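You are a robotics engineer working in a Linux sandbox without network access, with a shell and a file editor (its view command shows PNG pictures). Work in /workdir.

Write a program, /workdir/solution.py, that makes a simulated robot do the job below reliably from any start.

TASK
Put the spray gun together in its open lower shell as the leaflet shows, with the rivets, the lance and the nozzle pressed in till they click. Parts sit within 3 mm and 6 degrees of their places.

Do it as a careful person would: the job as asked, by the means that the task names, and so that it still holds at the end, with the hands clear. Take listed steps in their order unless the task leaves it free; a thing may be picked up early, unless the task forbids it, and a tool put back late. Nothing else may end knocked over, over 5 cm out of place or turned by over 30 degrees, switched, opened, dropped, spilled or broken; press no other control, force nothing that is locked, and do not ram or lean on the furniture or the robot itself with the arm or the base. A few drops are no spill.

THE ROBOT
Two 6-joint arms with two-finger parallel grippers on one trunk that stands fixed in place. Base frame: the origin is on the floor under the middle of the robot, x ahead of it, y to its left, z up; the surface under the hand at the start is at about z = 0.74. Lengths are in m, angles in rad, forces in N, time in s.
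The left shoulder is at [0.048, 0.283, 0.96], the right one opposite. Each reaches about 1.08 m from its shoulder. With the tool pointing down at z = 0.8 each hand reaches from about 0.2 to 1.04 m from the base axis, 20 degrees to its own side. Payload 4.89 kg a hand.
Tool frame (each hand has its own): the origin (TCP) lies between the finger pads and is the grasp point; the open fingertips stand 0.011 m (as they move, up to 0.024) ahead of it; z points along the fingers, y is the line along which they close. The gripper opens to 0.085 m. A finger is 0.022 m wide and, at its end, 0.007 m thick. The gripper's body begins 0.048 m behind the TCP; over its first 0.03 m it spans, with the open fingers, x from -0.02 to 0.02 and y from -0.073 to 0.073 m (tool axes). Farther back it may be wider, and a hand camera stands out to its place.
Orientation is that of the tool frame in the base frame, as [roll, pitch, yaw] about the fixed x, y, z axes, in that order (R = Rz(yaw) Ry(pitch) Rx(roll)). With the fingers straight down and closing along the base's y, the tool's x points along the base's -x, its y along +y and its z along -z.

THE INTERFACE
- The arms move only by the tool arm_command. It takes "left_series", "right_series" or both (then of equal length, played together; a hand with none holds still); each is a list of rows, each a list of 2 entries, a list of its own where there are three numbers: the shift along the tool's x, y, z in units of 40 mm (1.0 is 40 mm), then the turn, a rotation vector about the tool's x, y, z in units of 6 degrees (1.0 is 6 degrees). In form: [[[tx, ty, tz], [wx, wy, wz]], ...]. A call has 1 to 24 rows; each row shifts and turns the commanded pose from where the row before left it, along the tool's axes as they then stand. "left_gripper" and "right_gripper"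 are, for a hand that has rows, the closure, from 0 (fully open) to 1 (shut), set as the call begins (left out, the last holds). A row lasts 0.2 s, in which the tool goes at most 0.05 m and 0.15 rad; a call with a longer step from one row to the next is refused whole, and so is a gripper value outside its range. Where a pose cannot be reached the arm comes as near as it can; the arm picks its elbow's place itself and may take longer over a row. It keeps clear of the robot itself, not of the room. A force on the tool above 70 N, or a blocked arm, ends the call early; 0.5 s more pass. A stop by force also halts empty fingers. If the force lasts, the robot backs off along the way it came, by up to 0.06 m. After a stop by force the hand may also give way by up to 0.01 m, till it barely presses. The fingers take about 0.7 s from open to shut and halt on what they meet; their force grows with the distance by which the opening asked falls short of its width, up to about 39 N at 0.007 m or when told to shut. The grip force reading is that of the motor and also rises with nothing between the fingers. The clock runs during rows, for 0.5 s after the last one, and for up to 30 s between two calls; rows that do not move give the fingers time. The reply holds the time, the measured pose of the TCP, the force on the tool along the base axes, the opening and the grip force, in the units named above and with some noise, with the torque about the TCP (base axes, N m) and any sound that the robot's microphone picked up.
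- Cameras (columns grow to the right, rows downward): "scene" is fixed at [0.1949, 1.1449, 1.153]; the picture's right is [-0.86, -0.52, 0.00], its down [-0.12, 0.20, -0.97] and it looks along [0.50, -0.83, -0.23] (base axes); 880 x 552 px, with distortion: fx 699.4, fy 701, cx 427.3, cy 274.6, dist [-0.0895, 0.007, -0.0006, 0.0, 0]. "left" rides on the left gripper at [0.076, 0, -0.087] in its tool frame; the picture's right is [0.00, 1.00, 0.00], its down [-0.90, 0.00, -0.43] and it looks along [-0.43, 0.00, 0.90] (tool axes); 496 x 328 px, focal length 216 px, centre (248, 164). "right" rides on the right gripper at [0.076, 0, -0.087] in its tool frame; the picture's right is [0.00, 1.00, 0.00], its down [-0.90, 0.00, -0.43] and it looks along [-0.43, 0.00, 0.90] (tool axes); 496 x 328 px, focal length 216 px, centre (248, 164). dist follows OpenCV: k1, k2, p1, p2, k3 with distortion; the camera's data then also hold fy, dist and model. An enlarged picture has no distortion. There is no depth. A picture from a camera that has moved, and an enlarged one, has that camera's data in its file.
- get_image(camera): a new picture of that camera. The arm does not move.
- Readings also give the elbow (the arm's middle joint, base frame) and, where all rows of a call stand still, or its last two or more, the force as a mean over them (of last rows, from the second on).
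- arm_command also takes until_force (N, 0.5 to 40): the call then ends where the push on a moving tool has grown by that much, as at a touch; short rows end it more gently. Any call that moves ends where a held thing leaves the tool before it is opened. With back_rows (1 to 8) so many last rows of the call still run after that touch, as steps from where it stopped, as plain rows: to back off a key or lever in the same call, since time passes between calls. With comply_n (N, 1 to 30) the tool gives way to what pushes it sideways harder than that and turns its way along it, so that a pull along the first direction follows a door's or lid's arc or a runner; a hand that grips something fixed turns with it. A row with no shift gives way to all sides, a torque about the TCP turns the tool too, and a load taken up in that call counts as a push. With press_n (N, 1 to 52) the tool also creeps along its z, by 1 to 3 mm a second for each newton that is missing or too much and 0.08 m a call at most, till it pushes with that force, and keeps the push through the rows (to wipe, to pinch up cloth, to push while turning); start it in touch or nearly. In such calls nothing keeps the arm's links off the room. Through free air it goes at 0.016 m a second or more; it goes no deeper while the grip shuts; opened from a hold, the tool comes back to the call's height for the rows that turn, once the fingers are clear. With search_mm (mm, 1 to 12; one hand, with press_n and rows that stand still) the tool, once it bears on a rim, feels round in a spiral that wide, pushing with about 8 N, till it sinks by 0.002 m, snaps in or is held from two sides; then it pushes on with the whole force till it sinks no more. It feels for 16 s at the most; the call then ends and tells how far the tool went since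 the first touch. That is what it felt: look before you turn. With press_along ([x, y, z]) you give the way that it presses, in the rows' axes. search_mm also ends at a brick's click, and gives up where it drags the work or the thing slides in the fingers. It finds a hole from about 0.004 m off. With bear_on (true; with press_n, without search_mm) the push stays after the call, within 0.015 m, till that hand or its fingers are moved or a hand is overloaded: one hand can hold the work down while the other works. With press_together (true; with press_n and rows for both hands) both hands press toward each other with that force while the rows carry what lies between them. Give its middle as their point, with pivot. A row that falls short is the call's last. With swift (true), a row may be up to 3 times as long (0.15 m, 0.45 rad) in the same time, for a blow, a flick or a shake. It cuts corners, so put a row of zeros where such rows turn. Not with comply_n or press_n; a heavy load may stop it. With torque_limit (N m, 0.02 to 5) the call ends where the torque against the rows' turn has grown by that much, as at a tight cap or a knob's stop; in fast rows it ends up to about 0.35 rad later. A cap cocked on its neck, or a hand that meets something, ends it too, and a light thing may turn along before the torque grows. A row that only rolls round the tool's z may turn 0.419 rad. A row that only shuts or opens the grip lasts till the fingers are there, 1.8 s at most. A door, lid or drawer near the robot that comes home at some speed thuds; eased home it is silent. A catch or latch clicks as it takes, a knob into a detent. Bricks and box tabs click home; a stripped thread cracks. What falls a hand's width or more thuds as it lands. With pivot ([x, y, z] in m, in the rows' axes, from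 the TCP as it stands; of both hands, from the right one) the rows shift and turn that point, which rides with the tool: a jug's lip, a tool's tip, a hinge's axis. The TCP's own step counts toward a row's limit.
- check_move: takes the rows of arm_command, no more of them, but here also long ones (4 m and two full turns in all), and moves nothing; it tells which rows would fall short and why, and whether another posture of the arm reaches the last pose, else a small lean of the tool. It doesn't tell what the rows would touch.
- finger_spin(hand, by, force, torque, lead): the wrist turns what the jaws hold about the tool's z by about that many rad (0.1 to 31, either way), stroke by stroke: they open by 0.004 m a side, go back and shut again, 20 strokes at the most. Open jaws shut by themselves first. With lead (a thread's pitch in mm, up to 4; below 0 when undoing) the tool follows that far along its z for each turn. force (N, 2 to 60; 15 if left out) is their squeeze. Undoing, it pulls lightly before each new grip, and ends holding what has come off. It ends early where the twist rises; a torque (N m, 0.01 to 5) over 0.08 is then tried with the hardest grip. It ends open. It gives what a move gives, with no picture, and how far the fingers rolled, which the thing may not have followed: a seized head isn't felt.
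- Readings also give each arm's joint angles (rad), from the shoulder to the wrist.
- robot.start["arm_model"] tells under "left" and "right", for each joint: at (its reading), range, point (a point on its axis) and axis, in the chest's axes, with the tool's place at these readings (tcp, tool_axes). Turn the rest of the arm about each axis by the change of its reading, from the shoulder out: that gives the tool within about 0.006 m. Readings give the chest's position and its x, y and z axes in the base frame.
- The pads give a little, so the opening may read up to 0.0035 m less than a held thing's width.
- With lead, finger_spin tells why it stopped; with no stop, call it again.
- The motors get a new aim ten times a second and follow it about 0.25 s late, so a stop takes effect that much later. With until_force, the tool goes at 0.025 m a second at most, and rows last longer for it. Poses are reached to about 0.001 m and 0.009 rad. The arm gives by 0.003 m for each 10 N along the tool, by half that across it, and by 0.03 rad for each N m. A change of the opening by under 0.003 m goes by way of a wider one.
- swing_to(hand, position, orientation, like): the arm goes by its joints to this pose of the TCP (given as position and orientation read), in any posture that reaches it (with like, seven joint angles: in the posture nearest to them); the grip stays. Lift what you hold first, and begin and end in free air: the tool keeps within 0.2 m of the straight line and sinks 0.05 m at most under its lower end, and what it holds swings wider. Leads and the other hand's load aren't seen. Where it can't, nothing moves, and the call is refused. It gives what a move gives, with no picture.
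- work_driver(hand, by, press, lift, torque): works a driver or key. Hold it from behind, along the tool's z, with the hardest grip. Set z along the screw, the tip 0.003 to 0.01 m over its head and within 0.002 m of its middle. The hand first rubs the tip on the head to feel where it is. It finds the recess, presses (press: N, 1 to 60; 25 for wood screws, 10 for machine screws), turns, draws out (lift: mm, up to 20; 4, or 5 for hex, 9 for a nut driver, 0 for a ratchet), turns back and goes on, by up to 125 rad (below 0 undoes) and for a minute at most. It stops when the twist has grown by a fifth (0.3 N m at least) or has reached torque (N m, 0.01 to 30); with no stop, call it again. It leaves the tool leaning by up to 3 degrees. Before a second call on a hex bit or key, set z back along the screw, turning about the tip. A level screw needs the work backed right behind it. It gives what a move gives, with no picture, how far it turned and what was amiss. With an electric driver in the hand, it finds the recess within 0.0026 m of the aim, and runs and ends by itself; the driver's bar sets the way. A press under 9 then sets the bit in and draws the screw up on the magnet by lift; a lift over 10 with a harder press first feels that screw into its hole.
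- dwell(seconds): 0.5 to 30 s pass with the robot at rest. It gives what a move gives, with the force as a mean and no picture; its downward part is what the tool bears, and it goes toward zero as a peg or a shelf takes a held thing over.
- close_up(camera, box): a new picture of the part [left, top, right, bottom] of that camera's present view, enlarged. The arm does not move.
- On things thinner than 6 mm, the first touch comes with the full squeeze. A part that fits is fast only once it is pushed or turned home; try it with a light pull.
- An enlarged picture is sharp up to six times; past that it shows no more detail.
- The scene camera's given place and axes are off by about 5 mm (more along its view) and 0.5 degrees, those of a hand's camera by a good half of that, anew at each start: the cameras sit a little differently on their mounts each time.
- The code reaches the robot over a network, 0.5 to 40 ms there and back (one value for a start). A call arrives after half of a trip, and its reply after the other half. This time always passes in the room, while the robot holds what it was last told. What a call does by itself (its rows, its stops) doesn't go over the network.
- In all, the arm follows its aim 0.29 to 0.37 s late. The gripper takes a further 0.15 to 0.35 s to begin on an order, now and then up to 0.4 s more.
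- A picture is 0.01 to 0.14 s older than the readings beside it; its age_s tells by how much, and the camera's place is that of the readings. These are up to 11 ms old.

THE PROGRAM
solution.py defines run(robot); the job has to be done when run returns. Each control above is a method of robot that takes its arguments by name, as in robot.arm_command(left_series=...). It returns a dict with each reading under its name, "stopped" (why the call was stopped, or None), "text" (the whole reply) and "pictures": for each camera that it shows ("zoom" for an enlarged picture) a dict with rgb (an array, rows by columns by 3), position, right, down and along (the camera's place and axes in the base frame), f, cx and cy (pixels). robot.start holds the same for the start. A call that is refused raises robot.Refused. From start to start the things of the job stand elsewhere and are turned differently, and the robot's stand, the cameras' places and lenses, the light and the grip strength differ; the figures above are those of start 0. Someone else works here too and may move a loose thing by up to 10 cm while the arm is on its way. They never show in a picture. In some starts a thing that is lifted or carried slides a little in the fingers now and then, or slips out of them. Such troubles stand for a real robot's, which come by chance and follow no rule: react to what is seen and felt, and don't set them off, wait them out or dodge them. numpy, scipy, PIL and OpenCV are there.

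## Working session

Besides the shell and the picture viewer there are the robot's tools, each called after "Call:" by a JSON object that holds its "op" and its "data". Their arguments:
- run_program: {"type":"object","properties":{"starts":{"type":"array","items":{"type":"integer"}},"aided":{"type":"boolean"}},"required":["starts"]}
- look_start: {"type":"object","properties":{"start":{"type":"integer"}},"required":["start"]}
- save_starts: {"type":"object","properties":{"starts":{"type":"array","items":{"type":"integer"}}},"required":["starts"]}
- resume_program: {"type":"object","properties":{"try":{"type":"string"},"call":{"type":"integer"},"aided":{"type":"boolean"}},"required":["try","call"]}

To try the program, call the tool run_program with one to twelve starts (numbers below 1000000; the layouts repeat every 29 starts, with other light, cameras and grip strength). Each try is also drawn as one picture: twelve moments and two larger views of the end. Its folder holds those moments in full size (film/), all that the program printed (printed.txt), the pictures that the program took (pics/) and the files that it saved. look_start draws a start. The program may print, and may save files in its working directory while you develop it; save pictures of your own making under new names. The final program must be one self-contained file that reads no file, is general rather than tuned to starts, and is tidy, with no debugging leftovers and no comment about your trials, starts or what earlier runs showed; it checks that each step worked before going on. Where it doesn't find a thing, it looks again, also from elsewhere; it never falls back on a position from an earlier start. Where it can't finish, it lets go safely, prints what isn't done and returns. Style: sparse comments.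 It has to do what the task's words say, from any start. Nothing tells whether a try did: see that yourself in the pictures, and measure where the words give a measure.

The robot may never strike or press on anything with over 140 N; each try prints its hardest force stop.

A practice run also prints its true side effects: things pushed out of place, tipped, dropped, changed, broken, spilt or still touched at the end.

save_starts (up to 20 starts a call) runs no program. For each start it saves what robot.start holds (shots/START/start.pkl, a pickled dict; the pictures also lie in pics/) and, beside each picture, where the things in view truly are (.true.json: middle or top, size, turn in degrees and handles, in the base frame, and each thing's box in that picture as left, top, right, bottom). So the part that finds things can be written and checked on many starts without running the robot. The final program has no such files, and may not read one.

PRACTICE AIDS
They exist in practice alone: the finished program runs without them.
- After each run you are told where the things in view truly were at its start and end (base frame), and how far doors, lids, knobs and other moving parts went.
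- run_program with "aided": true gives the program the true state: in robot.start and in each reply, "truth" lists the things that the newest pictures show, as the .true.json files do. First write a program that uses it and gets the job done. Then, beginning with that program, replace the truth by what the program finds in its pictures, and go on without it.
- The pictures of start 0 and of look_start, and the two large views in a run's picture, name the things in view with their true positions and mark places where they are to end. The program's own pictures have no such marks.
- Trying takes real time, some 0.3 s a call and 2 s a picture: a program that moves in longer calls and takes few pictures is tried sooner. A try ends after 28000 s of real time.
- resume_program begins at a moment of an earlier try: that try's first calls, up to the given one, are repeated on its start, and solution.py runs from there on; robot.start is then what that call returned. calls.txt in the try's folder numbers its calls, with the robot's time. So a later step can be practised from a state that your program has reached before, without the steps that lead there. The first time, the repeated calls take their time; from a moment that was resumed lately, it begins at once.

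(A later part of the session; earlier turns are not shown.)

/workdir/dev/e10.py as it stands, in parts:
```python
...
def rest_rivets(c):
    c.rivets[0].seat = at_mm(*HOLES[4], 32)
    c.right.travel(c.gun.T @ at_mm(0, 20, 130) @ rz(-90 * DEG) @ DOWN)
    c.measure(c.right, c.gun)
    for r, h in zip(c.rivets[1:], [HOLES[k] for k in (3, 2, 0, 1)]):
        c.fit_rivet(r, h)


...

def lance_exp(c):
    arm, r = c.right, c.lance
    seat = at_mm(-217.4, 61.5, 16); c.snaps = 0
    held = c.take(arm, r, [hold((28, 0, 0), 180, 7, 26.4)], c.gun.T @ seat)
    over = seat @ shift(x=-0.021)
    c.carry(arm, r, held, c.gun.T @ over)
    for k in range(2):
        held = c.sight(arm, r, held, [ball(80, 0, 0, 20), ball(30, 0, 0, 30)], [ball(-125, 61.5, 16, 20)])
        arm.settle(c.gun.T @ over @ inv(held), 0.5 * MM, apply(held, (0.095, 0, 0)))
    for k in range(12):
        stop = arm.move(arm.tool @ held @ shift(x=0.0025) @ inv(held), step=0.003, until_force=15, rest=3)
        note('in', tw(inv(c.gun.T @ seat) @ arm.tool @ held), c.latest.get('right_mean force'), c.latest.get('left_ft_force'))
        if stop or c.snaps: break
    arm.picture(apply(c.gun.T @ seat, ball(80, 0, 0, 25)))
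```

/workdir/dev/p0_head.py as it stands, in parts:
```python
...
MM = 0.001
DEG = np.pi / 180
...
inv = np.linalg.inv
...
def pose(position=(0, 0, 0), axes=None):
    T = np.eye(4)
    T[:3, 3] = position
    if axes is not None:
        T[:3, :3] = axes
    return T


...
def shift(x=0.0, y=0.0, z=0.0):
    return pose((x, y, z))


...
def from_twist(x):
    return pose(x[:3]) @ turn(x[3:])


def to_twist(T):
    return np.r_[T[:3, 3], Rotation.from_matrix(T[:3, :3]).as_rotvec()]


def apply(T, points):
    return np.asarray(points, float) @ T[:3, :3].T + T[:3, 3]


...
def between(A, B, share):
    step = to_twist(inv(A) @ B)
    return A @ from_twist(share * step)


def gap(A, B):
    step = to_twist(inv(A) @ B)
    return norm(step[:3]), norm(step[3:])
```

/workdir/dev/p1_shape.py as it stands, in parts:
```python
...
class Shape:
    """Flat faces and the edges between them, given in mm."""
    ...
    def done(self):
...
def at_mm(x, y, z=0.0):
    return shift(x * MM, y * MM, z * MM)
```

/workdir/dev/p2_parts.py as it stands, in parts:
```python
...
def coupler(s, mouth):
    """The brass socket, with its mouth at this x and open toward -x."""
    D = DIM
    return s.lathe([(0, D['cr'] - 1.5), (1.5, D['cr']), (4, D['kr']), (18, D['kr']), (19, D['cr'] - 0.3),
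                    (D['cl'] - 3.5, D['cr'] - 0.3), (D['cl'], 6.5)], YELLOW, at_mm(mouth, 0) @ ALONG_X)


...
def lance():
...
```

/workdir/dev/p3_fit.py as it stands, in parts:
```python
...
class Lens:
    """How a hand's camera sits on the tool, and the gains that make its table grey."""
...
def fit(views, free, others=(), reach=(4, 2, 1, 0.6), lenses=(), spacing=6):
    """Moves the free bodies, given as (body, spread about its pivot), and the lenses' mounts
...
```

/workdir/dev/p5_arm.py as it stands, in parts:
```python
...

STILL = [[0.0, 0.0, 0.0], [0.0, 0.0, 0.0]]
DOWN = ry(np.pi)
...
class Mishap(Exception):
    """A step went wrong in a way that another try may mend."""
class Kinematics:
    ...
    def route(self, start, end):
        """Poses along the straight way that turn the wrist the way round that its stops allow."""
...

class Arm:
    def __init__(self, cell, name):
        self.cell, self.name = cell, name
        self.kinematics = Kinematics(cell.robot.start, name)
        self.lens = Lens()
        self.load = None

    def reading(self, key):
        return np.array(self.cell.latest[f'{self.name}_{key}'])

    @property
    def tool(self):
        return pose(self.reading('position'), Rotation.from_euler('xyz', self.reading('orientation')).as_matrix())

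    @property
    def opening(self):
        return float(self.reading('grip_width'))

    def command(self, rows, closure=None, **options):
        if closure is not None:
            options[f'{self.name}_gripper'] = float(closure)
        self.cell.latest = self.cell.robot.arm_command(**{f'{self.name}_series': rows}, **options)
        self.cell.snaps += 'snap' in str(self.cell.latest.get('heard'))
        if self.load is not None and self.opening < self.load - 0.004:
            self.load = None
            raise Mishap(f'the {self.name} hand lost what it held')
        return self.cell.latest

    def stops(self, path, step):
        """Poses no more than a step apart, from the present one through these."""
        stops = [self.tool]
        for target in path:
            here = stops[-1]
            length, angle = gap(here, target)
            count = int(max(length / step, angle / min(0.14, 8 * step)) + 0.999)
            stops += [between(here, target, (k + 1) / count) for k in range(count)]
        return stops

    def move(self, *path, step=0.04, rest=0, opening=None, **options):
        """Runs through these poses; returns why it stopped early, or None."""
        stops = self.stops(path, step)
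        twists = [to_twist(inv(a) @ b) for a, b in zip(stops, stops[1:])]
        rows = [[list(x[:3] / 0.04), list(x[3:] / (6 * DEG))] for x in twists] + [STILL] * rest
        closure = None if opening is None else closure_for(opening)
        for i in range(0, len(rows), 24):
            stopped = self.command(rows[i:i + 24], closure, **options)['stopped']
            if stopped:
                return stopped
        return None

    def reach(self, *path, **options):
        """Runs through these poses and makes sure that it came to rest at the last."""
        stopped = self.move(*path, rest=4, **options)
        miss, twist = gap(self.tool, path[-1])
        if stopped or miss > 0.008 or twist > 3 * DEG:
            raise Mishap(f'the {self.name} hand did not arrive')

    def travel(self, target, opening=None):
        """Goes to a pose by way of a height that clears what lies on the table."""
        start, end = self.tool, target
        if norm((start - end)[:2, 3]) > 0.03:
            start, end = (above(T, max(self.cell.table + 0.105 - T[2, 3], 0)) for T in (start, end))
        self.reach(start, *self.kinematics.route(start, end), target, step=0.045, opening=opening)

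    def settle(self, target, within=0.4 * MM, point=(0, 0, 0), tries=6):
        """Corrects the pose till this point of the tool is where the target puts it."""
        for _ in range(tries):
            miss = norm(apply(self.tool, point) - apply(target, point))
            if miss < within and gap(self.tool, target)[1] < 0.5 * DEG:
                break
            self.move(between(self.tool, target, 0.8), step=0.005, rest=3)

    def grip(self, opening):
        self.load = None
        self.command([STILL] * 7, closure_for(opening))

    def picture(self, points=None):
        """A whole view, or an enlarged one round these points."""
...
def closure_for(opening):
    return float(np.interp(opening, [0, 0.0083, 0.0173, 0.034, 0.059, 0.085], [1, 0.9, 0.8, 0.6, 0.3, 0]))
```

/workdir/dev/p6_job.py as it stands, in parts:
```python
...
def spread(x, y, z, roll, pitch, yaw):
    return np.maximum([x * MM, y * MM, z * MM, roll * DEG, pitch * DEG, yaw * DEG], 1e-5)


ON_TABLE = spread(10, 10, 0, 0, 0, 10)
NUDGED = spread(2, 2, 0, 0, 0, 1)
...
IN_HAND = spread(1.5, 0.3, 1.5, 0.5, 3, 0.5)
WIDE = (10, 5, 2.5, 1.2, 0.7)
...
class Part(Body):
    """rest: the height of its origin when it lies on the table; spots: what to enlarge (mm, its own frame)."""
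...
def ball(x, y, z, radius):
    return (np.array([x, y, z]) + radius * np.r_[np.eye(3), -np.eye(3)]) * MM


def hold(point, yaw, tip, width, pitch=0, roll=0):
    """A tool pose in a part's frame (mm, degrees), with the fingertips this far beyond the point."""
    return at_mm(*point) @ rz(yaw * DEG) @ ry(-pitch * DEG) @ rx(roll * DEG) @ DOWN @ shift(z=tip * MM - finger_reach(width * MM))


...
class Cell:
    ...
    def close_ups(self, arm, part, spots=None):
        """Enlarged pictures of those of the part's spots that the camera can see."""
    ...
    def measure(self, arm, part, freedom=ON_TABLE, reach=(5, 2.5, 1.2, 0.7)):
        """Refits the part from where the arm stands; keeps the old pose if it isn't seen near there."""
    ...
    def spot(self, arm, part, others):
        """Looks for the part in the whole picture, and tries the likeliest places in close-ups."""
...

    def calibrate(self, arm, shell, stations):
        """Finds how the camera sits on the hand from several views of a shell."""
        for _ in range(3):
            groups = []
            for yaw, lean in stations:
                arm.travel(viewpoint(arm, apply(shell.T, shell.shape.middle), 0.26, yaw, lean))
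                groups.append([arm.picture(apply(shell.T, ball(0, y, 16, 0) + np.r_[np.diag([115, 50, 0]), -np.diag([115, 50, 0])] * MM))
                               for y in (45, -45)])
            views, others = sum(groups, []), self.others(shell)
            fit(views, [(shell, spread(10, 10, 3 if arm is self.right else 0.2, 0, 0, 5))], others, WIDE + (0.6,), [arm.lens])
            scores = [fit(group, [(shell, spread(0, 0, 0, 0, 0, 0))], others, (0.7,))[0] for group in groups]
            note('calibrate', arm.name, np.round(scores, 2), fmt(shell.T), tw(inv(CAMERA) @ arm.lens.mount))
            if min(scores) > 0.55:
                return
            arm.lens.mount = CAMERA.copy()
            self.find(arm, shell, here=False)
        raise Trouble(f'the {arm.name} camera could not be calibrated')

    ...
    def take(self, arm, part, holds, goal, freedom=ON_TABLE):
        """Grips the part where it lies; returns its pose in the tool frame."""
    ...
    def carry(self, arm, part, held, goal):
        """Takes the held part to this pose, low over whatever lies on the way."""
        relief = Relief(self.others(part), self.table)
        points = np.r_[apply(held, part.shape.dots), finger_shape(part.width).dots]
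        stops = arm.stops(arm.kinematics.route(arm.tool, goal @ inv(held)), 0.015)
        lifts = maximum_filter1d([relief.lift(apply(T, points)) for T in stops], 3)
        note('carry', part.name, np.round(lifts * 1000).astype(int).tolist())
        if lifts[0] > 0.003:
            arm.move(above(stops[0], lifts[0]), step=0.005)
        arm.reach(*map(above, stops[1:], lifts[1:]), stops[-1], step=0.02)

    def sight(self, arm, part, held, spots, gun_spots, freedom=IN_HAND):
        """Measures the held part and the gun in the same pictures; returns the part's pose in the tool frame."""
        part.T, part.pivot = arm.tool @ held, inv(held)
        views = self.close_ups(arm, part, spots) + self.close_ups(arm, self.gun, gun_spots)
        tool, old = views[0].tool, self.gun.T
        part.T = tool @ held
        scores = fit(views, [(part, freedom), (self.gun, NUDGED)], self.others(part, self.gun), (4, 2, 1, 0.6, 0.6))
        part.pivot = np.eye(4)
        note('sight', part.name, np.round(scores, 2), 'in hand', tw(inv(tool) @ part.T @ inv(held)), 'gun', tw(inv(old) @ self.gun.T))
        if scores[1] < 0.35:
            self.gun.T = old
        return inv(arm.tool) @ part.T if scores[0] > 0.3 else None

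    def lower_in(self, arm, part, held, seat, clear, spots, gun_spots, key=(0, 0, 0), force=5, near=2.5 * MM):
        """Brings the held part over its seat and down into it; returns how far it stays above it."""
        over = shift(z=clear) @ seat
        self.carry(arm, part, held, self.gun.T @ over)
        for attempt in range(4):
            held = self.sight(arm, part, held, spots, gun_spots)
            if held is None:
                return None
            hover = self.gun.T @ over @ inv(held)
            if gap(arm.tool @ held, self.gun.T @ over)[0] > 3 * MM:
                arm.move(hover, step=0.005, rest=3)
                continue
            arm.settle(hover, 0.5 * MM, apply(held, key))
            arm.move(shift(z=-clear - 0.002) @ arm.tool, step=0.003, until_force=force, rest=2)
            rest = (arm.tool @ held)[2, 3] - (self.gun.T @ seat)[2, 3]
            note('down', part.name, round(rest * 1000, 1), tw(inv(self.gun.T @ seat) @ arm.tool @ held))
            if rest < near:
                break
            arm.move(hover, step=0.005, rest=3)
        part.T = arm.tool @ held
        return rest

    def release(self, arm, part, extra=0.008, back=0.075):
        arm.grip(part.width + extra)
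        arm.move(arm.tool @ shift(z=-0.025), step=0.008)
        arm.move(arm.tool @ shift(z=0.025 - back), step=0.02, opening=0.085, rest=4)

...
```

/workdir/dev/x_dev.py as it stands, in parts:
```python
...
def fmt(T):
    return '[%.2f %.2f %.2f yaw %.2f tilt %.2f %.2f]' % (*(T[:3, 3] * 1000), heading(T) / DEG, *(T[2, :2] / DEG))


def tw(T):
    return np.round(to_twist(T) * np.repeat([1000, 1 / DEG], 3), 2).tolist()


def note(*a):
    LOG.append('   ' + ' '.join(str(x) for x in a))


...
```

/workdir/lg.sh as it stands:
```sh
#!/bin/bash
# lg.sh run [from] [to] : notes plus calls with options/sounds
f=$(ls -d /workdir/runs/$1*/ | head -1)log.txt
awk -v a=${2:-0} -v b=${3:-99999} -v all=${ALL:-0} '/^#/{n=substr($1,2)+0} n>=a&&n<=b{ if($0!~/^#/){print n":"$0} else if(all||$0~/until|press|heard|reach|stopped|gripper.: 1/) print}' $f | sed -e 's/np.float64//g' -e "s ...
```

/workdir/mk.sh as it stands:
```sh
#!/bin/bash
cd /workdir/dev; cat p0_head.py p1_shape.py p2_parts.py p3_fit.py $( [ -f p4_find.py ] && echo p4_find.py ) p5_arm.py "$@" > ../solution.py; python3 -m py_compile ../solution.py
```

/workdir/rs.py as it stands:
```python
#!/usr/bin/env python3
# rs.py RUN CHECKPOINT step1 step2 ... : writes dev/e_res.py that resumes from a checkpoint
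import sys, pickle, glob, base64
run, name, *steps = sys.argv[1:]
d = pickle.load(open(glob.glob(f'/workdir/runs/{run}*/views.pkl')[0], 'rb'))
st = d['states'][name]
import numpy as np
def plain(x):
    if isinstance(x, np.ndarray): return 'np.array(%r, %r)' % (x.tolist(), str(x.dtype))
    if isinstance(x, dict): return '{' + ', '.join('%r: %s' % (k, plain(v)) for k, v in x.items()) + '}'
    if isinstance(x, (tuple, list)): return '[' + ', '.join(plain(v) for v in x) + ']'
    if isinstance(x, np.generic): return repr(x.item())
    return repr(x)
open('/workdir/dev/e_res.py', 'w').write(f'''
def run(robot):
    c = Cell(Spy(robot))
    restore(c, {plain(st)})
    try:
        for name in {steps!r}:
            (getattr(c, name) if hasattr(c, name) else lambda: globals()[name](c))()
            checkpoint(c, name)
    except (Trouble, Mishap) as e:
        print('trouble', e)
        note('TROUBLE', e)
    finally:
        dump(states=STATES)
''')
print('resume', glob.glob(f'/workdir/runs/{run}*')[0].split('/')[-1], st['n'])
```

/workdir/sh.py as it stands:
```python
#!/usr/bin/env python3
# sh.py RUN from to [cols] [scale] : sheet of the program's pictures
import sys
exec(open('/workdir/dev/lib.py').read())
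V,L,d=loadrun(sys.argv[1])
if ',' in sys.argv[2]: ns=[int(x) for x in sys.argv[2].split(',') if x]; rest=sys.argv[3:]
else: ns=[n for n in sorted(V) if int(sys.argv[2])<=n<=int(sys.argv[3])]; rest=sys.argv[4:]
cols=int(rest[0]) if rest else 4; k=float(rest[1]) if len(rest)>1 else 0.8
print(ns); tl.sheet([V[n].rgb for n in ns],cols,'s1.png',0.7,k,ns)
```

```bash
cd /workdir && python3 - <<'E'
p='dev/p5_arm.py'; s=open(p).read()
a=s.index("class Arm:"); b=s.index("    def reach(")
s=s[:a]+'''class Arm:
    def __init__(self, cell, name):
        self.cell, self.name = cell, name
        self.kinematics = Kinematics(cell.robot.start, name)
        self.lens = Lens()
        self.aim = self.tool
        self.load = None

    def reading(self, key):
        return np.array(self.cell.latest[f'{self.name}_{key}'])

    @property
    def tool(self):
        return pose(self.reading('position'), Rotation.from_euler('xyz', self.reading('orientation')).as_matrix())

    @property
    def opening(self):
        return float(self.reading('grip_width'))

    def command(self, twists, opening=None, **options):
        """One call; keeps track of the commanded pose and returns why it stopped early, or None."""
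        options[f'{self.name}_series'] = [[list(x[:3] / 0.04), list(x[3:] / (6 * DEG))] for x in twists]
        if opening is not None:
            options[f'{self.name}_gripper'] = closure_for(opening)
        reply = self.cell.latest = self.cell.robot.arm_command(**options)
        self.cell.snaps += 'snap' in str(reply.get('heard'))
        for x in twists:
            self.aim = self.aim @ from_twist(x)
        note('lag', tw(inv(self.aim) @ self.tool))
        short = reply['stopped'] or ('out of reach' if 'out of reach' in reply['text'] else None)
        if short:
            self.aim = self.tool
        if self.load is not None and self.opening < self.load - 0.004:
            self.load = None
            raise Mishap(f'the {self.name} hand lost what it held')
        return short

    def move(self, *path, step=0.04, rest=0, **options):
        """Runs through these poses; returns why it stopped early, or None."""
        stops = waypoints([self.aim, *path], step)
        twists = [to_twist(inv(a) @ b) for a, b in zip(stops, stops[1:])] + [STILL] * rest
        for i in range(0, len(twists), 24):
            stopped = self.command(twists[i:i + 24], **options)
            if stopped:
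                return stopped
        return None

'''+s[b:]
s=s.replace("STILL = [[0.0, 0.0, 0.0], [0.0, 0.0, 0.0]]","STILL = np.zeros(6)")
s=s.replace("self.command([STILL] * 7, closure_for(opening))","self.command([STILL] * 7, opening)")
s=s.replace("self.move(between(self.tool, target, 0.8), step=0.005, rest=3)","self.move(between(self.tool, target, 0.8) @ inv(self.tool) @ self.aim, step=0.005, rest=3)")
s=s.replace("start, end = self.tool, target\n","start, end = self.aim, target\n")
s+='''

def waypoints(path, step):
    """Poses no more than a step apart through these."""
    stops = path[:1]
    for here, target in zip(path, path[1:]):
        length, angle = gap(here, target)
        count = int(max(length / step, angle / min(0.14, 8 * step)) + 0.999)
        stops += [between(here, target, (k + 1) / count) for k in range(count)]
    return stops
'''
open(p,'w').write(s)
p='dev/p6_job.py'; s=open(p).read()
s=s.replace("stops = arm.stops(arm.kinematics.route(arm.tool, goal @ inv(held)), 0.015)","stops = waypoints([arm.aim, *arm.kinematics.route(arm.aim, goal @ inv(held))], 0.015)")
s=s.replace("arm.move(shift(z=-clear - 0.002) @ arm.tool, step","arm.move(shift(z=-clear - 0.002) @ arm.aim, step")
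s=s.replace('''        if scores[1] < 0.35:
            self.gun.T = old
''','''        if scores[1] < 0.45:
            self.gun.T = old
            self.relocate(arm)
''')
s=s.replace('''    def calibrate(''','''    def relocate(self, arm):
        """Finds the gun anew from where the arm stands."""
        gun, old = self.gun, self.gun.T
        others = [part for part in self.others(gun) if part.seat is None]
        score, = fit([arm.picture()], [(gun, ON_TABLE)], others, (20,) + WIDE)
        note('relocate', round(score, 2), fmt(gun.T))
        if score < gun.sure:
            gun.T = old
            if not self.spot(arm, gun, others):
                raise Mishap('the gun is not where it was')

    def calibrate(''')
open(p,'w').write(s)
p='dev/e10.py'; s=open(p).read()
s=s.replace("    c.measure(c.right, c.gun)\n    for r, h","    c.relocate(c.right)\n    for r, h")
open(p,'w').write(s)
E
./mk.sh p6_job.py x_dev.py e10.py e_res.py
```

```text
(no output)
```

Call:
{"op": "resume_program", "data": {"try": "017_start0", "call": 280, "aided": true}}

```text
start 0: the program ran to its end; ended at 600 s after 128 calls; force stops 0; side effects: gn lower is still touched; gn top is still touched; gn lance is still touched; picture: runs/019_start0/film.png
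truly, at the start (base frame, m): lower gun shell middle [0.848, 0.013, 0.754], turned -90.0 degrees; gun valve pipe middle [0.789, 0.301, 0.751], turned 130.0 degrees; gun trigger middle [0.775, 0.255, 0.75], turned -80.0 degrees; trigger lock middle [0.76, 0.428, 0.75], turned -71.0 degrees; top gun shell middle [0.788, -0.272, 0.748], turned -91.0 degrees; push rivet middle [0.93, -0.137, 0.76], turned 180.0 degrees; push rivet middle [0.93, -0.173, 0.76], turned 180.0 degrees; push rivet middle [0.93, -0.209, 0.76], turned 180.0 degrees; push rivet middle [0.93, -0.245, 0.76], turned 180.0 degrees; push rivet middle [0.93, -0.281, 0.76], turned 180.0 degrees; short lance middle [0.638, 0.007, 0.751], turned 20.0 degrees; lance nozzle middle [0.93, -0.338, 0.773], turned -167.0 degrees; black lead middle [0.693, -0.436, 0.743]; black plug middle [0.78, -0.415, 0.746], turned -90.0 degrees; black plug middle [0.78, -0.457, 0.746], turned -90.0 degrees; red lead middle [0.697, -0.53, 0.743]
truly, at the end (base frame, m): lower gun shell middle [0.75, 0.044, 0.754], turned 87.0 degrees; gun valve pipe middle [0.772, 0.029, 0.756], turned -28.0 degrees; gun trigger middle [0.752, 0.055, 0.753], turned 89.0 degrees; trigger lock middle [0.817, 0.096, 0.755], turned 87.0 degrees; top gun shell middle [0.75, 0.044, 0.764], turned 87.0 degrees; push rivet middle [0.822, 0.001, 0.762], turned -161.0 degrees; push rivet middle [0.76, 0.099, 0.762], turned 177.0 degrees; push rivet middle [0.672, 0.069, 0.762], turned 180.0 degrees; push rivet middle [0.699, -0.023, 0.762], turned 179.0 degrees; short lance middle [0.677, -0.191, 0.756], turned -103.0 degrees; lance nozzle middle [0.93, -0.338, 0.773], turned -167.0 degrees; black plug middle [0.78, -0.415, 0.746], turned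 -90.0 degrees; black lead middle [0.693, -0.436, 0.743]; red lead middle [0.697, -0.53, 0.743]; spray gun leaflet middle [1.1, 0.109, 0.873], turned -79.0 degrees
trouble the gun is not where it was
```

```bash
cd /workdir && W=170 ./lg.sh 019 | grep -v "lag\|carry\|choose\| off " ; grep lag runs/019*/log.txt | head -60 | cut -c8- | paste - - - | cut -c1-200
```

```text
281:   relocate 0.86 [748.75 44.06 740.47 yaw 87.47 tilt -0.00 0.00]
283:   measure rivet 2 0.85 [929.90 -173.05 770.47 yaw 0.09 tilt -0.00 0.00] [0.14, 0.14, -0.0, 0.0, 0.0, 0.09]
#287 t398.7 r n9 {'until_force': 5} p[927.6, -172.3, 793.7] F[0.7, -0.2, -0.1] M[0.0, -0.02, 0.03] w28.3 g0 
#288 t401.4 r n7 {'right_gripper': 1.0} p[927.6, -172.3, 793.8] F[-0.3, -1.2, 0.8] M[0.02, -0.02, 0.01] w12.8 g38 
291:   sight rivet 2 [0.64 0.94] in hand [0.01, -0.27, -0.09, 0.65, 0.09, -0.06] gun [-0.38, -0.02, -0.0, 0.0, 0.0, 0.09]
#298 t418.3 r n13 {'until_force': 3} p[756.5, 99.7, 797.3] F[0.5, -0.5, 1.3] M[0.01, -0.01, 0.03] w12.8 g39 stopped in row 12 (right hand): |
298:   down rivet 2 1.6 [0.14, -0.0, 1.58, -0.05, 0.03, -0.27]
301:   seated rivet 2 [0.87 0.85] [1.19, 0.38, 0.0, 0.0, -0.0, -0.11] 1.3
#304 t426.4 r n7 {'right_gripper': 1.0} p[759.2, 100.3, 831.9] F[0.2, -0.4, 0.2] M[-0.03, 0.0, -0.02] w0.0 g31 
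#306 t431.4 r n11 {'until_force': 12} p[759.9, 99.5, 802.3] F[0.2, 0.4, 1.7] M[-0.05, 0.0, 0.05] w0.0 g29 heard: snap| stopped in row 11 (right hand): |
306:   pressed -0.1 1
309:   measure rivet 3 0.85 [929.73 -209.15 770.47 yaw -0.09 tilt -0.00 -0.00] [-0.17, 0.03, -0.0, -0.0, 0.0, -0.09]
#312 t442.3 r n9 {'until_force': 5} p[926.7, -209.3, 793.4] F[-0.4, -0.6, -0.5] M[-0.04, 0.01, 0.03] w28.5 g0 
#313 t445.0 r n7 {'right_gripper': 1.0} p[926.6, -209.3, 793.5] F[0.5, 0.0, -1.0] M[-0.01, -0.01, 0.01] w12.5 g38 
316:   sight rivet 3 [0.81 0.89] in hand [0.06, -0.01, -0.43, 0.04, 0.27, -0.0] gun [0.96, 0.29, -0.0, -0.0, -0.0, -0.02]
#323 t462.3 r n13 {'until_force': 3} p[667.2, 68.3, 797.5] F[-0.7, 0.6, 0.7] M[0.0, 0.01, 0.01] w12.5 g38 stopped in row 12 (right hand): |
323:   down rivet 3 2.4 [-0.21, 0.01, 2.4, 0.02, 0.26, 0.08]
326:   seated rivet 3 [0.83 0.87] [1.09, 0.07, 0.0, 0.0, -0.0, 0.05] 1.1
#329 t470.4 r n7 {'right_gripper': 1.0} p[671.4, 66.9, 833.0] F[0.4, 0.2, 0.0] M[-0.04, -0.03, -0.01] w0.0 g22 
#331 t475.3 r n11 {'until_force': 12} p[671.2, 68.4, 802.2] F[0.1, 0.1, 2.9] M[0.02, 0.02, -0.02] w0.0 g29 heard: snap| stopped in row 11 (right hand): |
331:   pressed -0.2 1
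334:   measure rivet 4 0.6 [929.93 -245.09 770.47 yaw 0.12 tilt 0.00 -0.00] [-0.09, 0.09, -0.0, -0.0, -0.0, 0.12]
#338 t488.3 r n10 {'until_force': 5} p[929.8, -245.5, 792.8] F[-0.2, 0.0, -0.1] M[0.03, -0.02, 0.01] w28.4 g0 
#339 t491.0 r n7 {'right_gripper': 1.0} p[929.9, -245.4, 792.8] F[0.4, -0.8, 0.0] M[0.03, 0.06, -0.03] w12.4 g39 
342:   sight rivet 4 [0.77 0.82] in hand [-0.01, 0.06, -0.3, -0.16, 0.42, -0.0] gun [-0.24, 0.42, 0.0, 0.0, 0.0, -0.23]
#347 t504.6 r n13 {'until_force': 3} p[667.2, -42.2, 796.2] F[-0.2, 0.1, 1.1] M[0.0, -0.01, -0.01] w12.4 g39 stopped in row 12 (right hand): |
347:   down rivet 4 1.7 [0.16, 0.49, 1.7, 0.09, 0.32, 0.28]
350:   seated rivet 4 [0.83 0.84] [-0.15, 0.2, 0.0, 0.0, 0.0, -0.44] 0.2
#353 t512.8 r n6 {'right_gripper': 1.0} p[666.4, -43.1, 833.9] F[0.2, 0.4, -1.1] M[-0.01, -0.02, -0.02] w0.2 g28 
#355 t517.7 r n11 {'until_force': 12} p[667.7, -42.9, 802.2] F[0.5, 1.4, 0.2] M[0.0, -0.01, -0.01] w0.2 g29 heard: snap| stopped in row 11 (right hand): |
355:   pressed -0.2 1
358:   measure rivet 5 0.76 [929.86 -280.99 770.47 yaw 0.39 tilt 0.00 0.00] [-0.29, 0.19, -0.0, 0.0, -0.0, 0.39]
#362 t530.1 r n9 {'until_force': 5} p[929.3, -280.1, 793.6] F[0.4, 0.6, -0.6] M[0.04, 0.01, 0.02] w28.5 g0 
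#363 t532.6 r n7 {'right_gripper': 1.0} p[929.3, -280.2, 793.6] F[-0.2, -0.9, 0.2] M[0.0, 0.0, 0.01] w13.1 g39 
366:   sight rivet 5 [0.56 0.93] in hand [-0.06, -0.19, -0.05, 0.44, -0.06, 0.01] gun [-0.59, -0.29, -0.0, 0.0, -0.0, -0.32]
#374 t551.0 r n13 {'until_force': 3} p[698.1, -22.8, 796.6] F[-0.7, 0.2, 2.0] M[0.01, -0.03, -0.03] w13.1 g38 stopped in row 12 (right hand): |
374:   down rivet 5 1.1 [0.3, -0.03, 1.05, 0.33, -0.26, -0.13]
377:   seated rivet 5 [0.41 0.86] [0.81, 0.13, 0.0, 0.0, -0.0, -0.14] 0.8
#380 t559.0 r n6 {'right_gripper': 1.0} p[699.4, -22.7, 831.1] F[-0.1, 0.4, -0.2] M[-0.02, 0.01, 0.03] w0.0 g31 
#382 t563.9 r n11 {'until_force': 12} p[699.3, -22.3, 802.2] F[-0.3, -0.5, 1.6] M[0.01, 0.01, -0.02] w0.0 g29 heard: snap| stopped in row 11 (right hand): |
382:   pressed -0.2 1
384:   CHECKPOINT rest_rivets 384
386:   measure gun 0.89 [749.15 44.31 740.47 yaw 87.10 tilt -0.00 0.00] [-0.64, -0.59, 0.0, -0.0, 0.0, -0.3]
#393 t580.6 l n9 {'until_force': 5} p[685.7, 24.8, 772.3] F[0.0, -0.1, 0.5] M[-0.02, -0.02, 0.02] w68.4 g0 
#394 t583.1 l n7 {'left_gripper': 1.0} p[685.6, 24.8, 772.4] F[0.3, 0.2, 0.1] M[-0.02, 0.18, -0.11] w51.6 g38 
394:   CHECKPOINT steady 394
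395:   measure lance 0.84 [685.69 -250.87 751.97 yaw 90.92 tilt 0.00 0.00] [-0.35, -0.45, 0.0, 0.0, 0.0, 0.01]
#400 t593.0 r n9 {'until_force': 5} p[684.8, -222.8, 770.2] F[0.5, -0.3, -0.4] M[-0.02, 0.03, -0.02] w42.4 g0 
#401 t595.7 r n7 {'right_gripper': 1.0} p[684.8, -222.7, 770.3] F[0.4, 0.6, 2.8] M[-0.01, 0.01, 0.04] w26.3 g39 
403:   sight lance [0.78 0.  ] in hand [0.41, 0.09, -0.06, -0.09, 0.08, -0.08] gun [0.0, 0.0, 0.0, 0.0, 0.0, 0.0]
403:   relocate 0.0 [749.15 44.31 740.47 yaw 87.10 tilt -0.00 0.00]
403:   TROUBLE the gun is not where it was
[-1.42, -0.31, -0.03, -0.21, -0.11, -0.23]	[-1.14, -0.02, 1.62, 0.01, -0.02, -0.2]	[-2.53, -0.25, -0.37, 0.13, 0.09, -0.11]
[-1.8, 0.36, 0.27, 0.24, 0.17, -0.21]	[-0.54, 0.75, -0.35, 0.13, 0.09, -0.11]	[-0.55, 0.75, -0.45, 0.13, 0.09, -0.11]
[-0.41, 0.95, 0.56, 0.13, 0.09, -0.11]	[0.64, 0.53, 0.85, 0.12, -0.11, -0.2]	[0.7, 0.53, 0.51, 0.12, -0.0, -0.2]
[0.49, 0.13, 0.95, -0.09, -0.15, -0.3]	[0.44, -0.09, 1.48, -0.16, -0.26, -0.42]	[0.04, -0.11, 1.62, -0.05, -0.2, -0.14]
[-0.17, 0.02, -2.18, -0.05, -0.2, -0.14]	[0.0, -0.0, 0.0, 0.0, 0.0, 0.0]	[0.03, 0.2, -0.24, 0.0, 0.0, 0.0]
[-0.45, -0.11, 0.29, 0.0, 0.0, 0.0]	[0.63, 0.55, 0.47, -0.02, 0.11, 0.0]	[0.73, 0.45, -0.33, -0.02, 0.11, 0.0]
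[-0.07, -0.25, -8.73, -0.02, 0.11, 0.0]	[-0.07, 0.55, 0.37, -0.02, 0.11, 0.0]	[-1.06, 1.46, -0.83, -0.21, -0.11, -0.0]
[-0.27, 0.28, 1.1, -0.08, -0.02, 0.09]	[-0.3, 0.54, 0.23, -0.09, 0.09, -0.0]	[0.22, -0.16, -0.16, -0.09, 0.09, -0.0]
[0.31, -0.16, -0.27, -0.09, 0.09, -0.0]	[0.88, 0.14, -1.24, -0.09, 0.09, -0.0]	[-0.0, 0.7, 0.95, -0.01, 0.01, 0.08]
[1.01, 0.4, 0.57, -0.08, -0.0, 0.09]	[0.05, -0.28, 0.63, -0.1, 0.21, 0.03]	[-0.33, -0.12, -0.34, 0.06, -0.27, -0.03]
[-0.5, -0.22, -0.03, 0.0, 0.08, -0.09]	[-0.73, -0.11, -4.54, 0.0, 0.08, -0.09]	[-0.0, -0.1, -0.0, -0.0, 0.0, -0.0]
[-0.31, -0.17, 0.21, 0.0, -0.0, -0.0]	[-0.25, -0.63, 0.97, 0.0, -0.11, -0.0]	[-0.06, -1.47, -0.63, 0.02, -0.11, 0.0]
[-1.06, -0.56, -0.83, 0.02, -0.11, 0.0]	[0.14, 0.03, -8.63, 0.02, -0.11, 0.0]	[0.34, 0.13, 0.97, 0.02, -0.11, 0.0]
[0.04, -0.27, 0.17, 0.09, 0.11, -0.0]	[-0.48, -1.32, 2.07, 0.09, 0.11, 0.09]	[-1.07, -0.02, 0.67, 0.09, 0.29, 0.21]
[-1.03, -0.33, 0.71, -0.13, 0.06, -0.08]	[0.13, -0.41, 0.67, -0.21, -0.17, -0.25]	[0.03, -0.31, 0.67, 0.09, 0.29, -0.31]
[-0.37, -0.11, 0.51, 0.09, 0.29, -0.31]	[0.8, 0.4, 0.92, 0.09, -0.11, 0.09]	[0.49, -0.4, 1.3, 0.09, -0.11, 0.09]
[0.06, -0.65, 1.2, 0.02, 0.14, -0.13]	[0.27, 0.14, -2.6, 0.02, 0.14, -0.13]	[0.0, -0.0, -0.1, -0.0, 0.0, -0.0]
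[0.18, 0.56, -0.5, -0.11, -0.11, 0.0]	[0.85, -0.58, -0.9, 0.06, -0.06, 0.0]	[1.32, -0.86, -1.53, 0.03, 0.11, -0.0]
[0.12, -0.46, -0.53, 0.03, 0.11, -0.0]	[0.02, -0.66, -8.63, 0.03, 0.11, -0.0]	[-0.08, 0.74, -0.03, 0.03, 0.11, -0.0]
[-0.19, -1.56, -2.03, -0.09, -0.06, -0.0]	[2.05, 0.38, -0.83, -0.09, -0.06, 0.09]	[1.25, 1.3, -1.13, -0.09, 0.0, -0.04]
```

```bash
cd /workdir && python3 - <<'E'
p='dev/p5_arm.py'; s=open(p).read()
s=s.replace("        note('lag', tw(inv(self.aim) @ self.tool))\n","")
open(p,'w').write(s)
p='dev/e10.py'; s=open(p).read()
a=s.index("def lance_exp")
s=s[:a]+'''def plug_exp(c, r, grasp, socket, tip, depth, host):
    arm = c.right
    c.snaps = 0
    sock = Part('socket', coupler(Shape(), 0).done(), 0, 0, [(12, 0, 0, 18)]); sock.T = socket
    seat = at_mm(depth - tip, 0)
    held = c.take(arm, r, grasp, sock.T @ seat)
    over = seat @ shift(x=-(depth + 5) * MM)
    c.carry(arm, r, held, sock.T @ over)
    for k in range(2):
        r.T, r.pivot = arm.tool @ held, inv(held)
        views = c.close_ups(arm, r, [ball(tip - 12, 0, 0, 18)] + ([ball(30, 0, 0, 30)] if tip > 50 else [])) + c.close_ups(arm, sock)
        r.T = views[0].tool @ held; old = sock.T
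        sc = fit(views, [(r, IN_HAND), (sock, NUDGED)], c.others(r, host), (4, 2, 1, .6, .6))
        note('sight', sc, tw(inv(views[0].tool) @ r.T @ inv(held)), tw(inv(old) @ sock.T))
        r.pivot = np.eye(4); held = inv(arm.tool) @ r.T
        arm.settle(sock.T @ over @ inv(held), 0.5 * MM, apply(held, (tip * MM, 0, 0)))
    for k in range(14):
        stop = arm.move(arm.aim @ held @ shift(x=0.002) @ inv(held), step=0.003, until_force=15, rest=3)
        note('in', tw(inv(sock.T @ seat) @ arm.tool @ held), c.latest.get('right_mean force'), c.latest.get('left_ft_force'))
        if stop or c.snaps: break
    arm.picture(apply(sock.T, ball(0, 0, 0, 25)))
    for k in range(3):
        stop = arm.move(arm.aim @ held @ shift(x=-0.002) @ inv(held), step=0.003, until_force=15, rest=3)
        note('out', tw(inv(sock.T @ seat) @ arm.tool @ held), c.latest.get('right_mean force'), c.latest.get('left_ft_force'))
    arm.move(arm.aim @ held @ shift(x=0.004) @ inv(held), step=0.003, rest=3)
    r.T = arm.tool @ held
    c.release(arm, r)
    c.measure(arm, r, spread(2, 2, 0, 0, 0, 1))


def lance_exp(c):
    c.left.load = None
    plug_exp(c, c.lance, [hold((28, 0, 0), 180, 7, 26.4)], c.gun.T @ at_mm(-137.6, 61.5, 16), 95.1, 15.3, c.pipe)


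def nozzle_exp(c):
    plug_exp(c, c.nozzle, [hold((-8, 0, 0), 180, 6, 21.9, roll=r) for r in (0,)], c.lance.T @ at_mm(-96, 0), 16.1, 15.9, c.lance)
'''
open(p,'w').write(s)
E
./rs.py 019 steady lance_exp nozzle_exp && ./mk.sh p6_job.py x_dev.py e10.py e_res.py
```

```text
resume 019_start0 394
```

Call:
{"op": "resume_program", "data": {"try": "019_start0", "call": 394, "aided": true}}

```text
start 0: the program ran to its end; ended at 698 s after 81 calls; force stops 0; side effects: gn lower is still touched; gn top is still touched; picture: runs/020_start0/film.png
truly, at the start (base frame, m): lower gun shell middle [0.848, 0.013, 0.754], turned -90.0 degrees; gun valve pipe middle [0.789, 0.301, 0.751], turned 130.0 degrees; gun trigger middle [0.775, 0.255, 0.75], turned -80.0 degrees; trigger lock middle [0.76, 0.428, 0.75], turned -71.0 degrees; top gun shell middle [0.788, -0.272, 0.748], turned -91.0 degrees; push rivet middle [0.93, -0.137, 0.76], turned 180.0 degrees; push rivet middle [0.93, -0.173, 0.76], turned 180.0 degrees; push rivet middle [0.93, -0.209, 0.76], turned 180.0 degrees; push rivet middle [0.93, -0.245, 0.76], turned 180.0 degrees; push rivet middle [0.93, -0.281, 0.76], turned 180.0 degrees; short lance middle [0.638, 0.007, 0.751], turned 20.0 degrees; lance nozzle middle [0.93, -0.338, 0.773], turned -167.0 degrees; black lead middle [0.693, -0.436, 0.743]; black plug middle [0.78, -0.415, 0.746], turned -90.0 degrees; black plug middle [0.78, -0.457, 0.746], turned -90.0 degrees; red lead middle [0.697, -0.53, 0.743]
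truly, at the end (base frame, m): lower gun shell middle [0.75, 0.044, 0.754], turned 86.0 degrees; gun valve pipe middle [0.774, 0.031, 0.756], turned -37.0 degrees; gun trigger middle [0.752, 0.052, 0.753], turned 85.0 degrees; trigger lock middle [0.817, 0.095, 0.755], turned 87.0 degrees; top gun shell middle [0.75, 0.044, 0.764], turned 87.0 degrees; push rivet middle [0.822, 0.001, 0.762], turned -162.0 degrees; push rivet middle [0.761, 0.099, 0.762], turned 177.0 degrees; push rivet middle [0.672, 0.069, 0.762], turned 179.0 degrees; push rivet middle [0.82, -0.179, 0.745], turned 75.0 degrees; push rivet middle [0.929, -0.282, 0.76], turned -86.0 degrees; short lance middle [0.673, -0.166, 0.756], turned -26.0 degrees; lance nozzle middle [0.666, -0.262, 0.755], turned 15.0 degrees; black lead middle [0.693, -0.436, 0.743]; black plug middle [0.78, -0.415, 0.746], turned -90.0 degrees; black plug middle [0.78, -0.457, 0.746], turned -90.0 degrees; red lead middle [0.697, -0.53, 0.743]
```

```bash
cd /workdir && W=170 ./lg.sh 020 | grep -v "^#.*until_force.: 15.*g3[89] $" ; ./sh.py 020 0 999 5 0.7
```

```text
:   choose lance 1 [0]
395:   measure lance 0.83 [685.61 -250.66 751.97 yaw 90.93 tilt 0.00 0.00] [-0.14, -0.37, 0.0, 0.0, -0.0, 0.02]
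#399 t589.8 r n9 {'until_force': 5} p[686.4, -221.6, 767.4] F[-0.2, 0.6, 0.1] M[-0.01, -0.01, 0.0] w43.3 g0 
#400 t592.4 r n7 {'right_gripper': 1.0} p[686.4, -221.6, 767.6] F[-1.5, 0.2, -0.6] M[0.0, 0.03, 0.01] w26.3 g38 
400:   off [-1.05, -1.26, -1.23, 0.21, 0.0, -0.12]
400:   carry lance [6, 6, 5, 4, 24, 24]
402:   sight [(0.7510504201680672), (0.8402777777777778)] [0.21, 0.1, -0.21, -0.09, -0.02, -0.19] [-0.36, 1.49, 0.0, 0.0, -0.0, 0.2]
408:   sight [(0.7486744432661717), (0.8333333333333334)] [0.04, 0.01, -0.06, -0.01, 0.05, 0.03] [0.2, 0.15, 0.0, -0.0, -0.0, 0.03]
412:   in [-19.4, -0.3, -0.01, 0.12, 0.04, -0.1] [0.04, -0.05, -1.36] [-0.9, 1.6, 0.1]
413:   in [-17.0, -0.09, -0.31, 0.12, 0.04, -0.1] [-0.06, 0.15, -1.24] [-1.0, 1.2, 2.5]
414:   in [-14.82, 0.21, -0.61, 0.12, 0.04, -0.1] [0.13, 0.06, -1.3] [-0.9, 1.4, 2.6]
415:   in [-12.5, -0.08, -0.61, 0.12, 0.04, -0.1] [0.06, -0.1, -1.24] [0.2, 0.4, 0.6]
416:   in [-10.21, 0.23, -0.41, 0.12, 0.04, -0.1] [-0.2, 0.0, -1.42] [-0.1, -0.2, -0.4]
417:   in [-8.89, 0.19, -0.84, 0.12, -0.02, -0.1] [0.03, 0.09, -1.01] [1.1, 0.2, 0.0]
418:   in [-6.61, 0.19, 0.19, 0.12, 0.04, -0.1] [-0.05, 0.37, -1.22] [0.5, -0.6, 0.3]
419:   in [-4.54, 0.39, 0.35, 0.12, 0.16, -0.1] [-0.06, 0.05, -1.41] [0.6, -0.3, 0.5]
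#420 t614.9 r n4 {'until_force': 15} p[675.8, -143.3, 771.6] F[0.1, 0.1, -1.3] M[0.05, -0.05, 0.0] w26.3 g40 
420:   in [-2.33, 0.8, -0.21, 0.12, 0.04, -0.1] [0.34, 0.15, -1.15] [0.1, 0.0, -0.1]
421:   in [-1.01, 0.46, -0.31, 0.12, 0.04, -0.1] [0.28, 0.02, -1.28] [0.4, 0.8, 0.9]
422:   in [1.01, -0.65, 0.05, 0.12, 0.16, -0.1] [-0.41, -0.56, -1.45] [0.7, 1.2, -0.5]
423:   in [3.12, -0.25, -0.41, 0.12, 0.04, -0.1] [-0.45, -0.84, -1.27] [1.2, 1.3, -0.6]
424:   in [4.36, -0.09, 0.3, 0.12, 0.27, -0.1] [-0.37, -2.91, -1.29] [-0.1, 1.6, 0.2]
#425 t622.3 r n4 {'until_force': 15} p[677.7, -135.2, 772.1] F[-1.0, -3.2, -0.6] M[0.01, 0.01, -0.25] w26.3 g39 heard: snap|
425:   in [5.77, -0.52, 0.43, 0.12, 0.33, -0.5] [-0.54, -3.87, -1.78] [-1.1, 4.1, 0.1]
427:   out [5.04, 0.14, 0.63, 0.12, 0.33, -0.5] [0.42, -1.11, -2.42] [-0.7, 0.9, -0.1]
428:   out [3.35, 0.18, 0.4, 0.12, 0.27, -0.33] [0.51, -0.19, -2.18] [-0.6, 1.3, 0.9]
429:   out [1.58, 0.05, -0.05, 0.12, 0.16, -0.04] [1.05, 0.61, -0.93] [-3.2, 0.0, -1.2]
433:   measure lance 0.81 [674.60 -166.78 756.55 yaw 86.71 tilt -0.21 0.12] [-0.78, 0.2, 0.0, 0.0, -0.0, -0.23]
433:   CHECKPOINT lance_exp 435
433:   choose nozzle 1 [0]
437:   measure nozzle 0.86 [929.48 -337.90 773.27 yaw -89.59 tilt 0.00 0.00] [0.12, -0.87, -0.0, -0.0, 0.0, 0.21]
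#440 t646.5 r n9 {'until_force': 5} p[930.4, -327.8, 791.8] F[0.7, -0.8, 0.2] M[-0.02, -0.01, 0.02] w37.8 g0 
#441 t649.2 r n7 {'right_gripper': 1.0} p[930.4, -327.8, 791.9] F[-0.2, -0.8, 1.2] M[-0.02, -0.03, 0.02] w22.1 g39 
441:   off [2.1, 0.98, 0.62, -0.02, 0.29, -0.19]
441:   carry nozzle [8, 9, 9, 9, 9, 6, 6, 0, 0, 0, 0, 0, 0, 0, 0, 0, 0, 0, 0, 0, 0, 0, 0, 0, 20, 23, 24, 24]
444:   sight [(0.608974358974359), (0.7803468208092486)] [0.09, 0.05, 0.03, -0.05, 0.17, 0.03] [0.1, 1.73, -0.0, -0.0, 0.0, -0.11]
447:   sight [(0.5838641188959661), (0.7674418604651163)] [0.01, 0.06, -0.01, -0.06, 0.11, 0.06] [-0.16, -0.03, -0.0, -0.0, 0.0, -0.04]
453:   in [-19.2, -0.79, -0.13, 0.25, 0.33, -0.11] [0.06, -0.39, 0.16] [0.9, 0.2, 0.1]
454:   in [-17.12, -0.26, -0.33, 0.25, 0.33, -0.11] [-0.08, -0.21, -0.25] [1.3, -0.3, 0.4]
455:   in [-14.29, -0.69, -0.32, 0.25, 0.33, -0.11] [0.0, 0.21, -0.27] [1.5, -0.8, -0.2]
456:   in [-13.28, -0.93, 0.39, 0.25, 0.33, -0.11] [-0.45, -1.42, -1.3] [-0.2, 2.2, 0.0]
457:   in [-11.12, -0.4, -0.01, 0.25, 0.39, -0.11] [-0.75, -2.23, -1.05] [1.0, 3.7, 2.0]
458:   in [-8.9, -0.65, -0.51, 0.25, 0.39, 0.01] [-0.67, -1.76, -1.55] [0.8, 1.6, 0.1]
459:   in [-7.51, -0.59, 0.0, 0.25, 0.39, -0.11] [-0.92, -3.12, -1.13] [0.3, 3.2, 0.8]
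460:   in [-5.71, -0.48, -0.29, 0.25, 0.39, -0.11] [-0.33, -2.33, -1.5] [-0.9, 2.8, 1.3]
461:   in [-3.7, -0.46, -0.99, 0.25, 0.39, -0.11] [-0.47, -3.01, -0.81] [0.4, 2.4, -0.1]
462:   in [-2.25, -0.27, -0.3, 0.25, 0.51, -0.11] [-0.84, -4.77, -1.64] [1.7, 3.9, 0.3]
463:   in [-0.66, -0.77, -0.51, 0.25, 0.62, -0.11] [-0.83, -7.06, -1.42] [1.1, 5.8, 0.5]
464:   in [0.82, -0.38, -0.91, 0.25, 0.62, -0.11] [-0.85, -9.08, -0.79] [0.5, 9.0, 0.5]
465:   in [2.84, -0.56, -0.6, 0.25, 0.62, -0.11] [-0.93, -8.97, -0.96] [-0.8, 9.0, -0.7]
#466 t685.5 r n4 {'until_force': 15} p[667.5, -268.5, 775.1] F[-0.2, -10.7, -2.1] M[-0.21, 0.01, -0.03] w21.8 g39 heard: snap|
466:   in [4.2, -0.49, -0.62, 0.25, 0.74, -0.17] [-0.68, -10.13, -1.18] [-0.5, 12.3, 4.5]
468:   out [3.79, -0.72, -0.88, 0.25, 0.51, -0.17] [-0.81, -7.89, -0.31] [-0.7, 8.2, 0.0]
469:   out [2.79, -0.78, -0.68, 0.25, 0.51, -0.17] [-0.38, -5.14, -1.62] [0.5, 5.7, 2.5]
470:   out [1.4, -0.14, -0.26, 0.25, 0.34, -0.05] [-0.03, -1.03, -1.34] [-0.6, 1.4, 0.1]
474:   measure nozzle 0.81 [665.60 -261.63 756.16 yaw 86.26 tilt -0.72 0.37] [-2.23, 2.19, 0.0, 0.0, -0.0, -0.08]
474:   CHECKPOINT nozzle_exp 475
[396, 397, 403, 404, 405, 409, 410, 411, 426, 434, 435, 438, 445, 446, 448, 449, 467, 475]
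```

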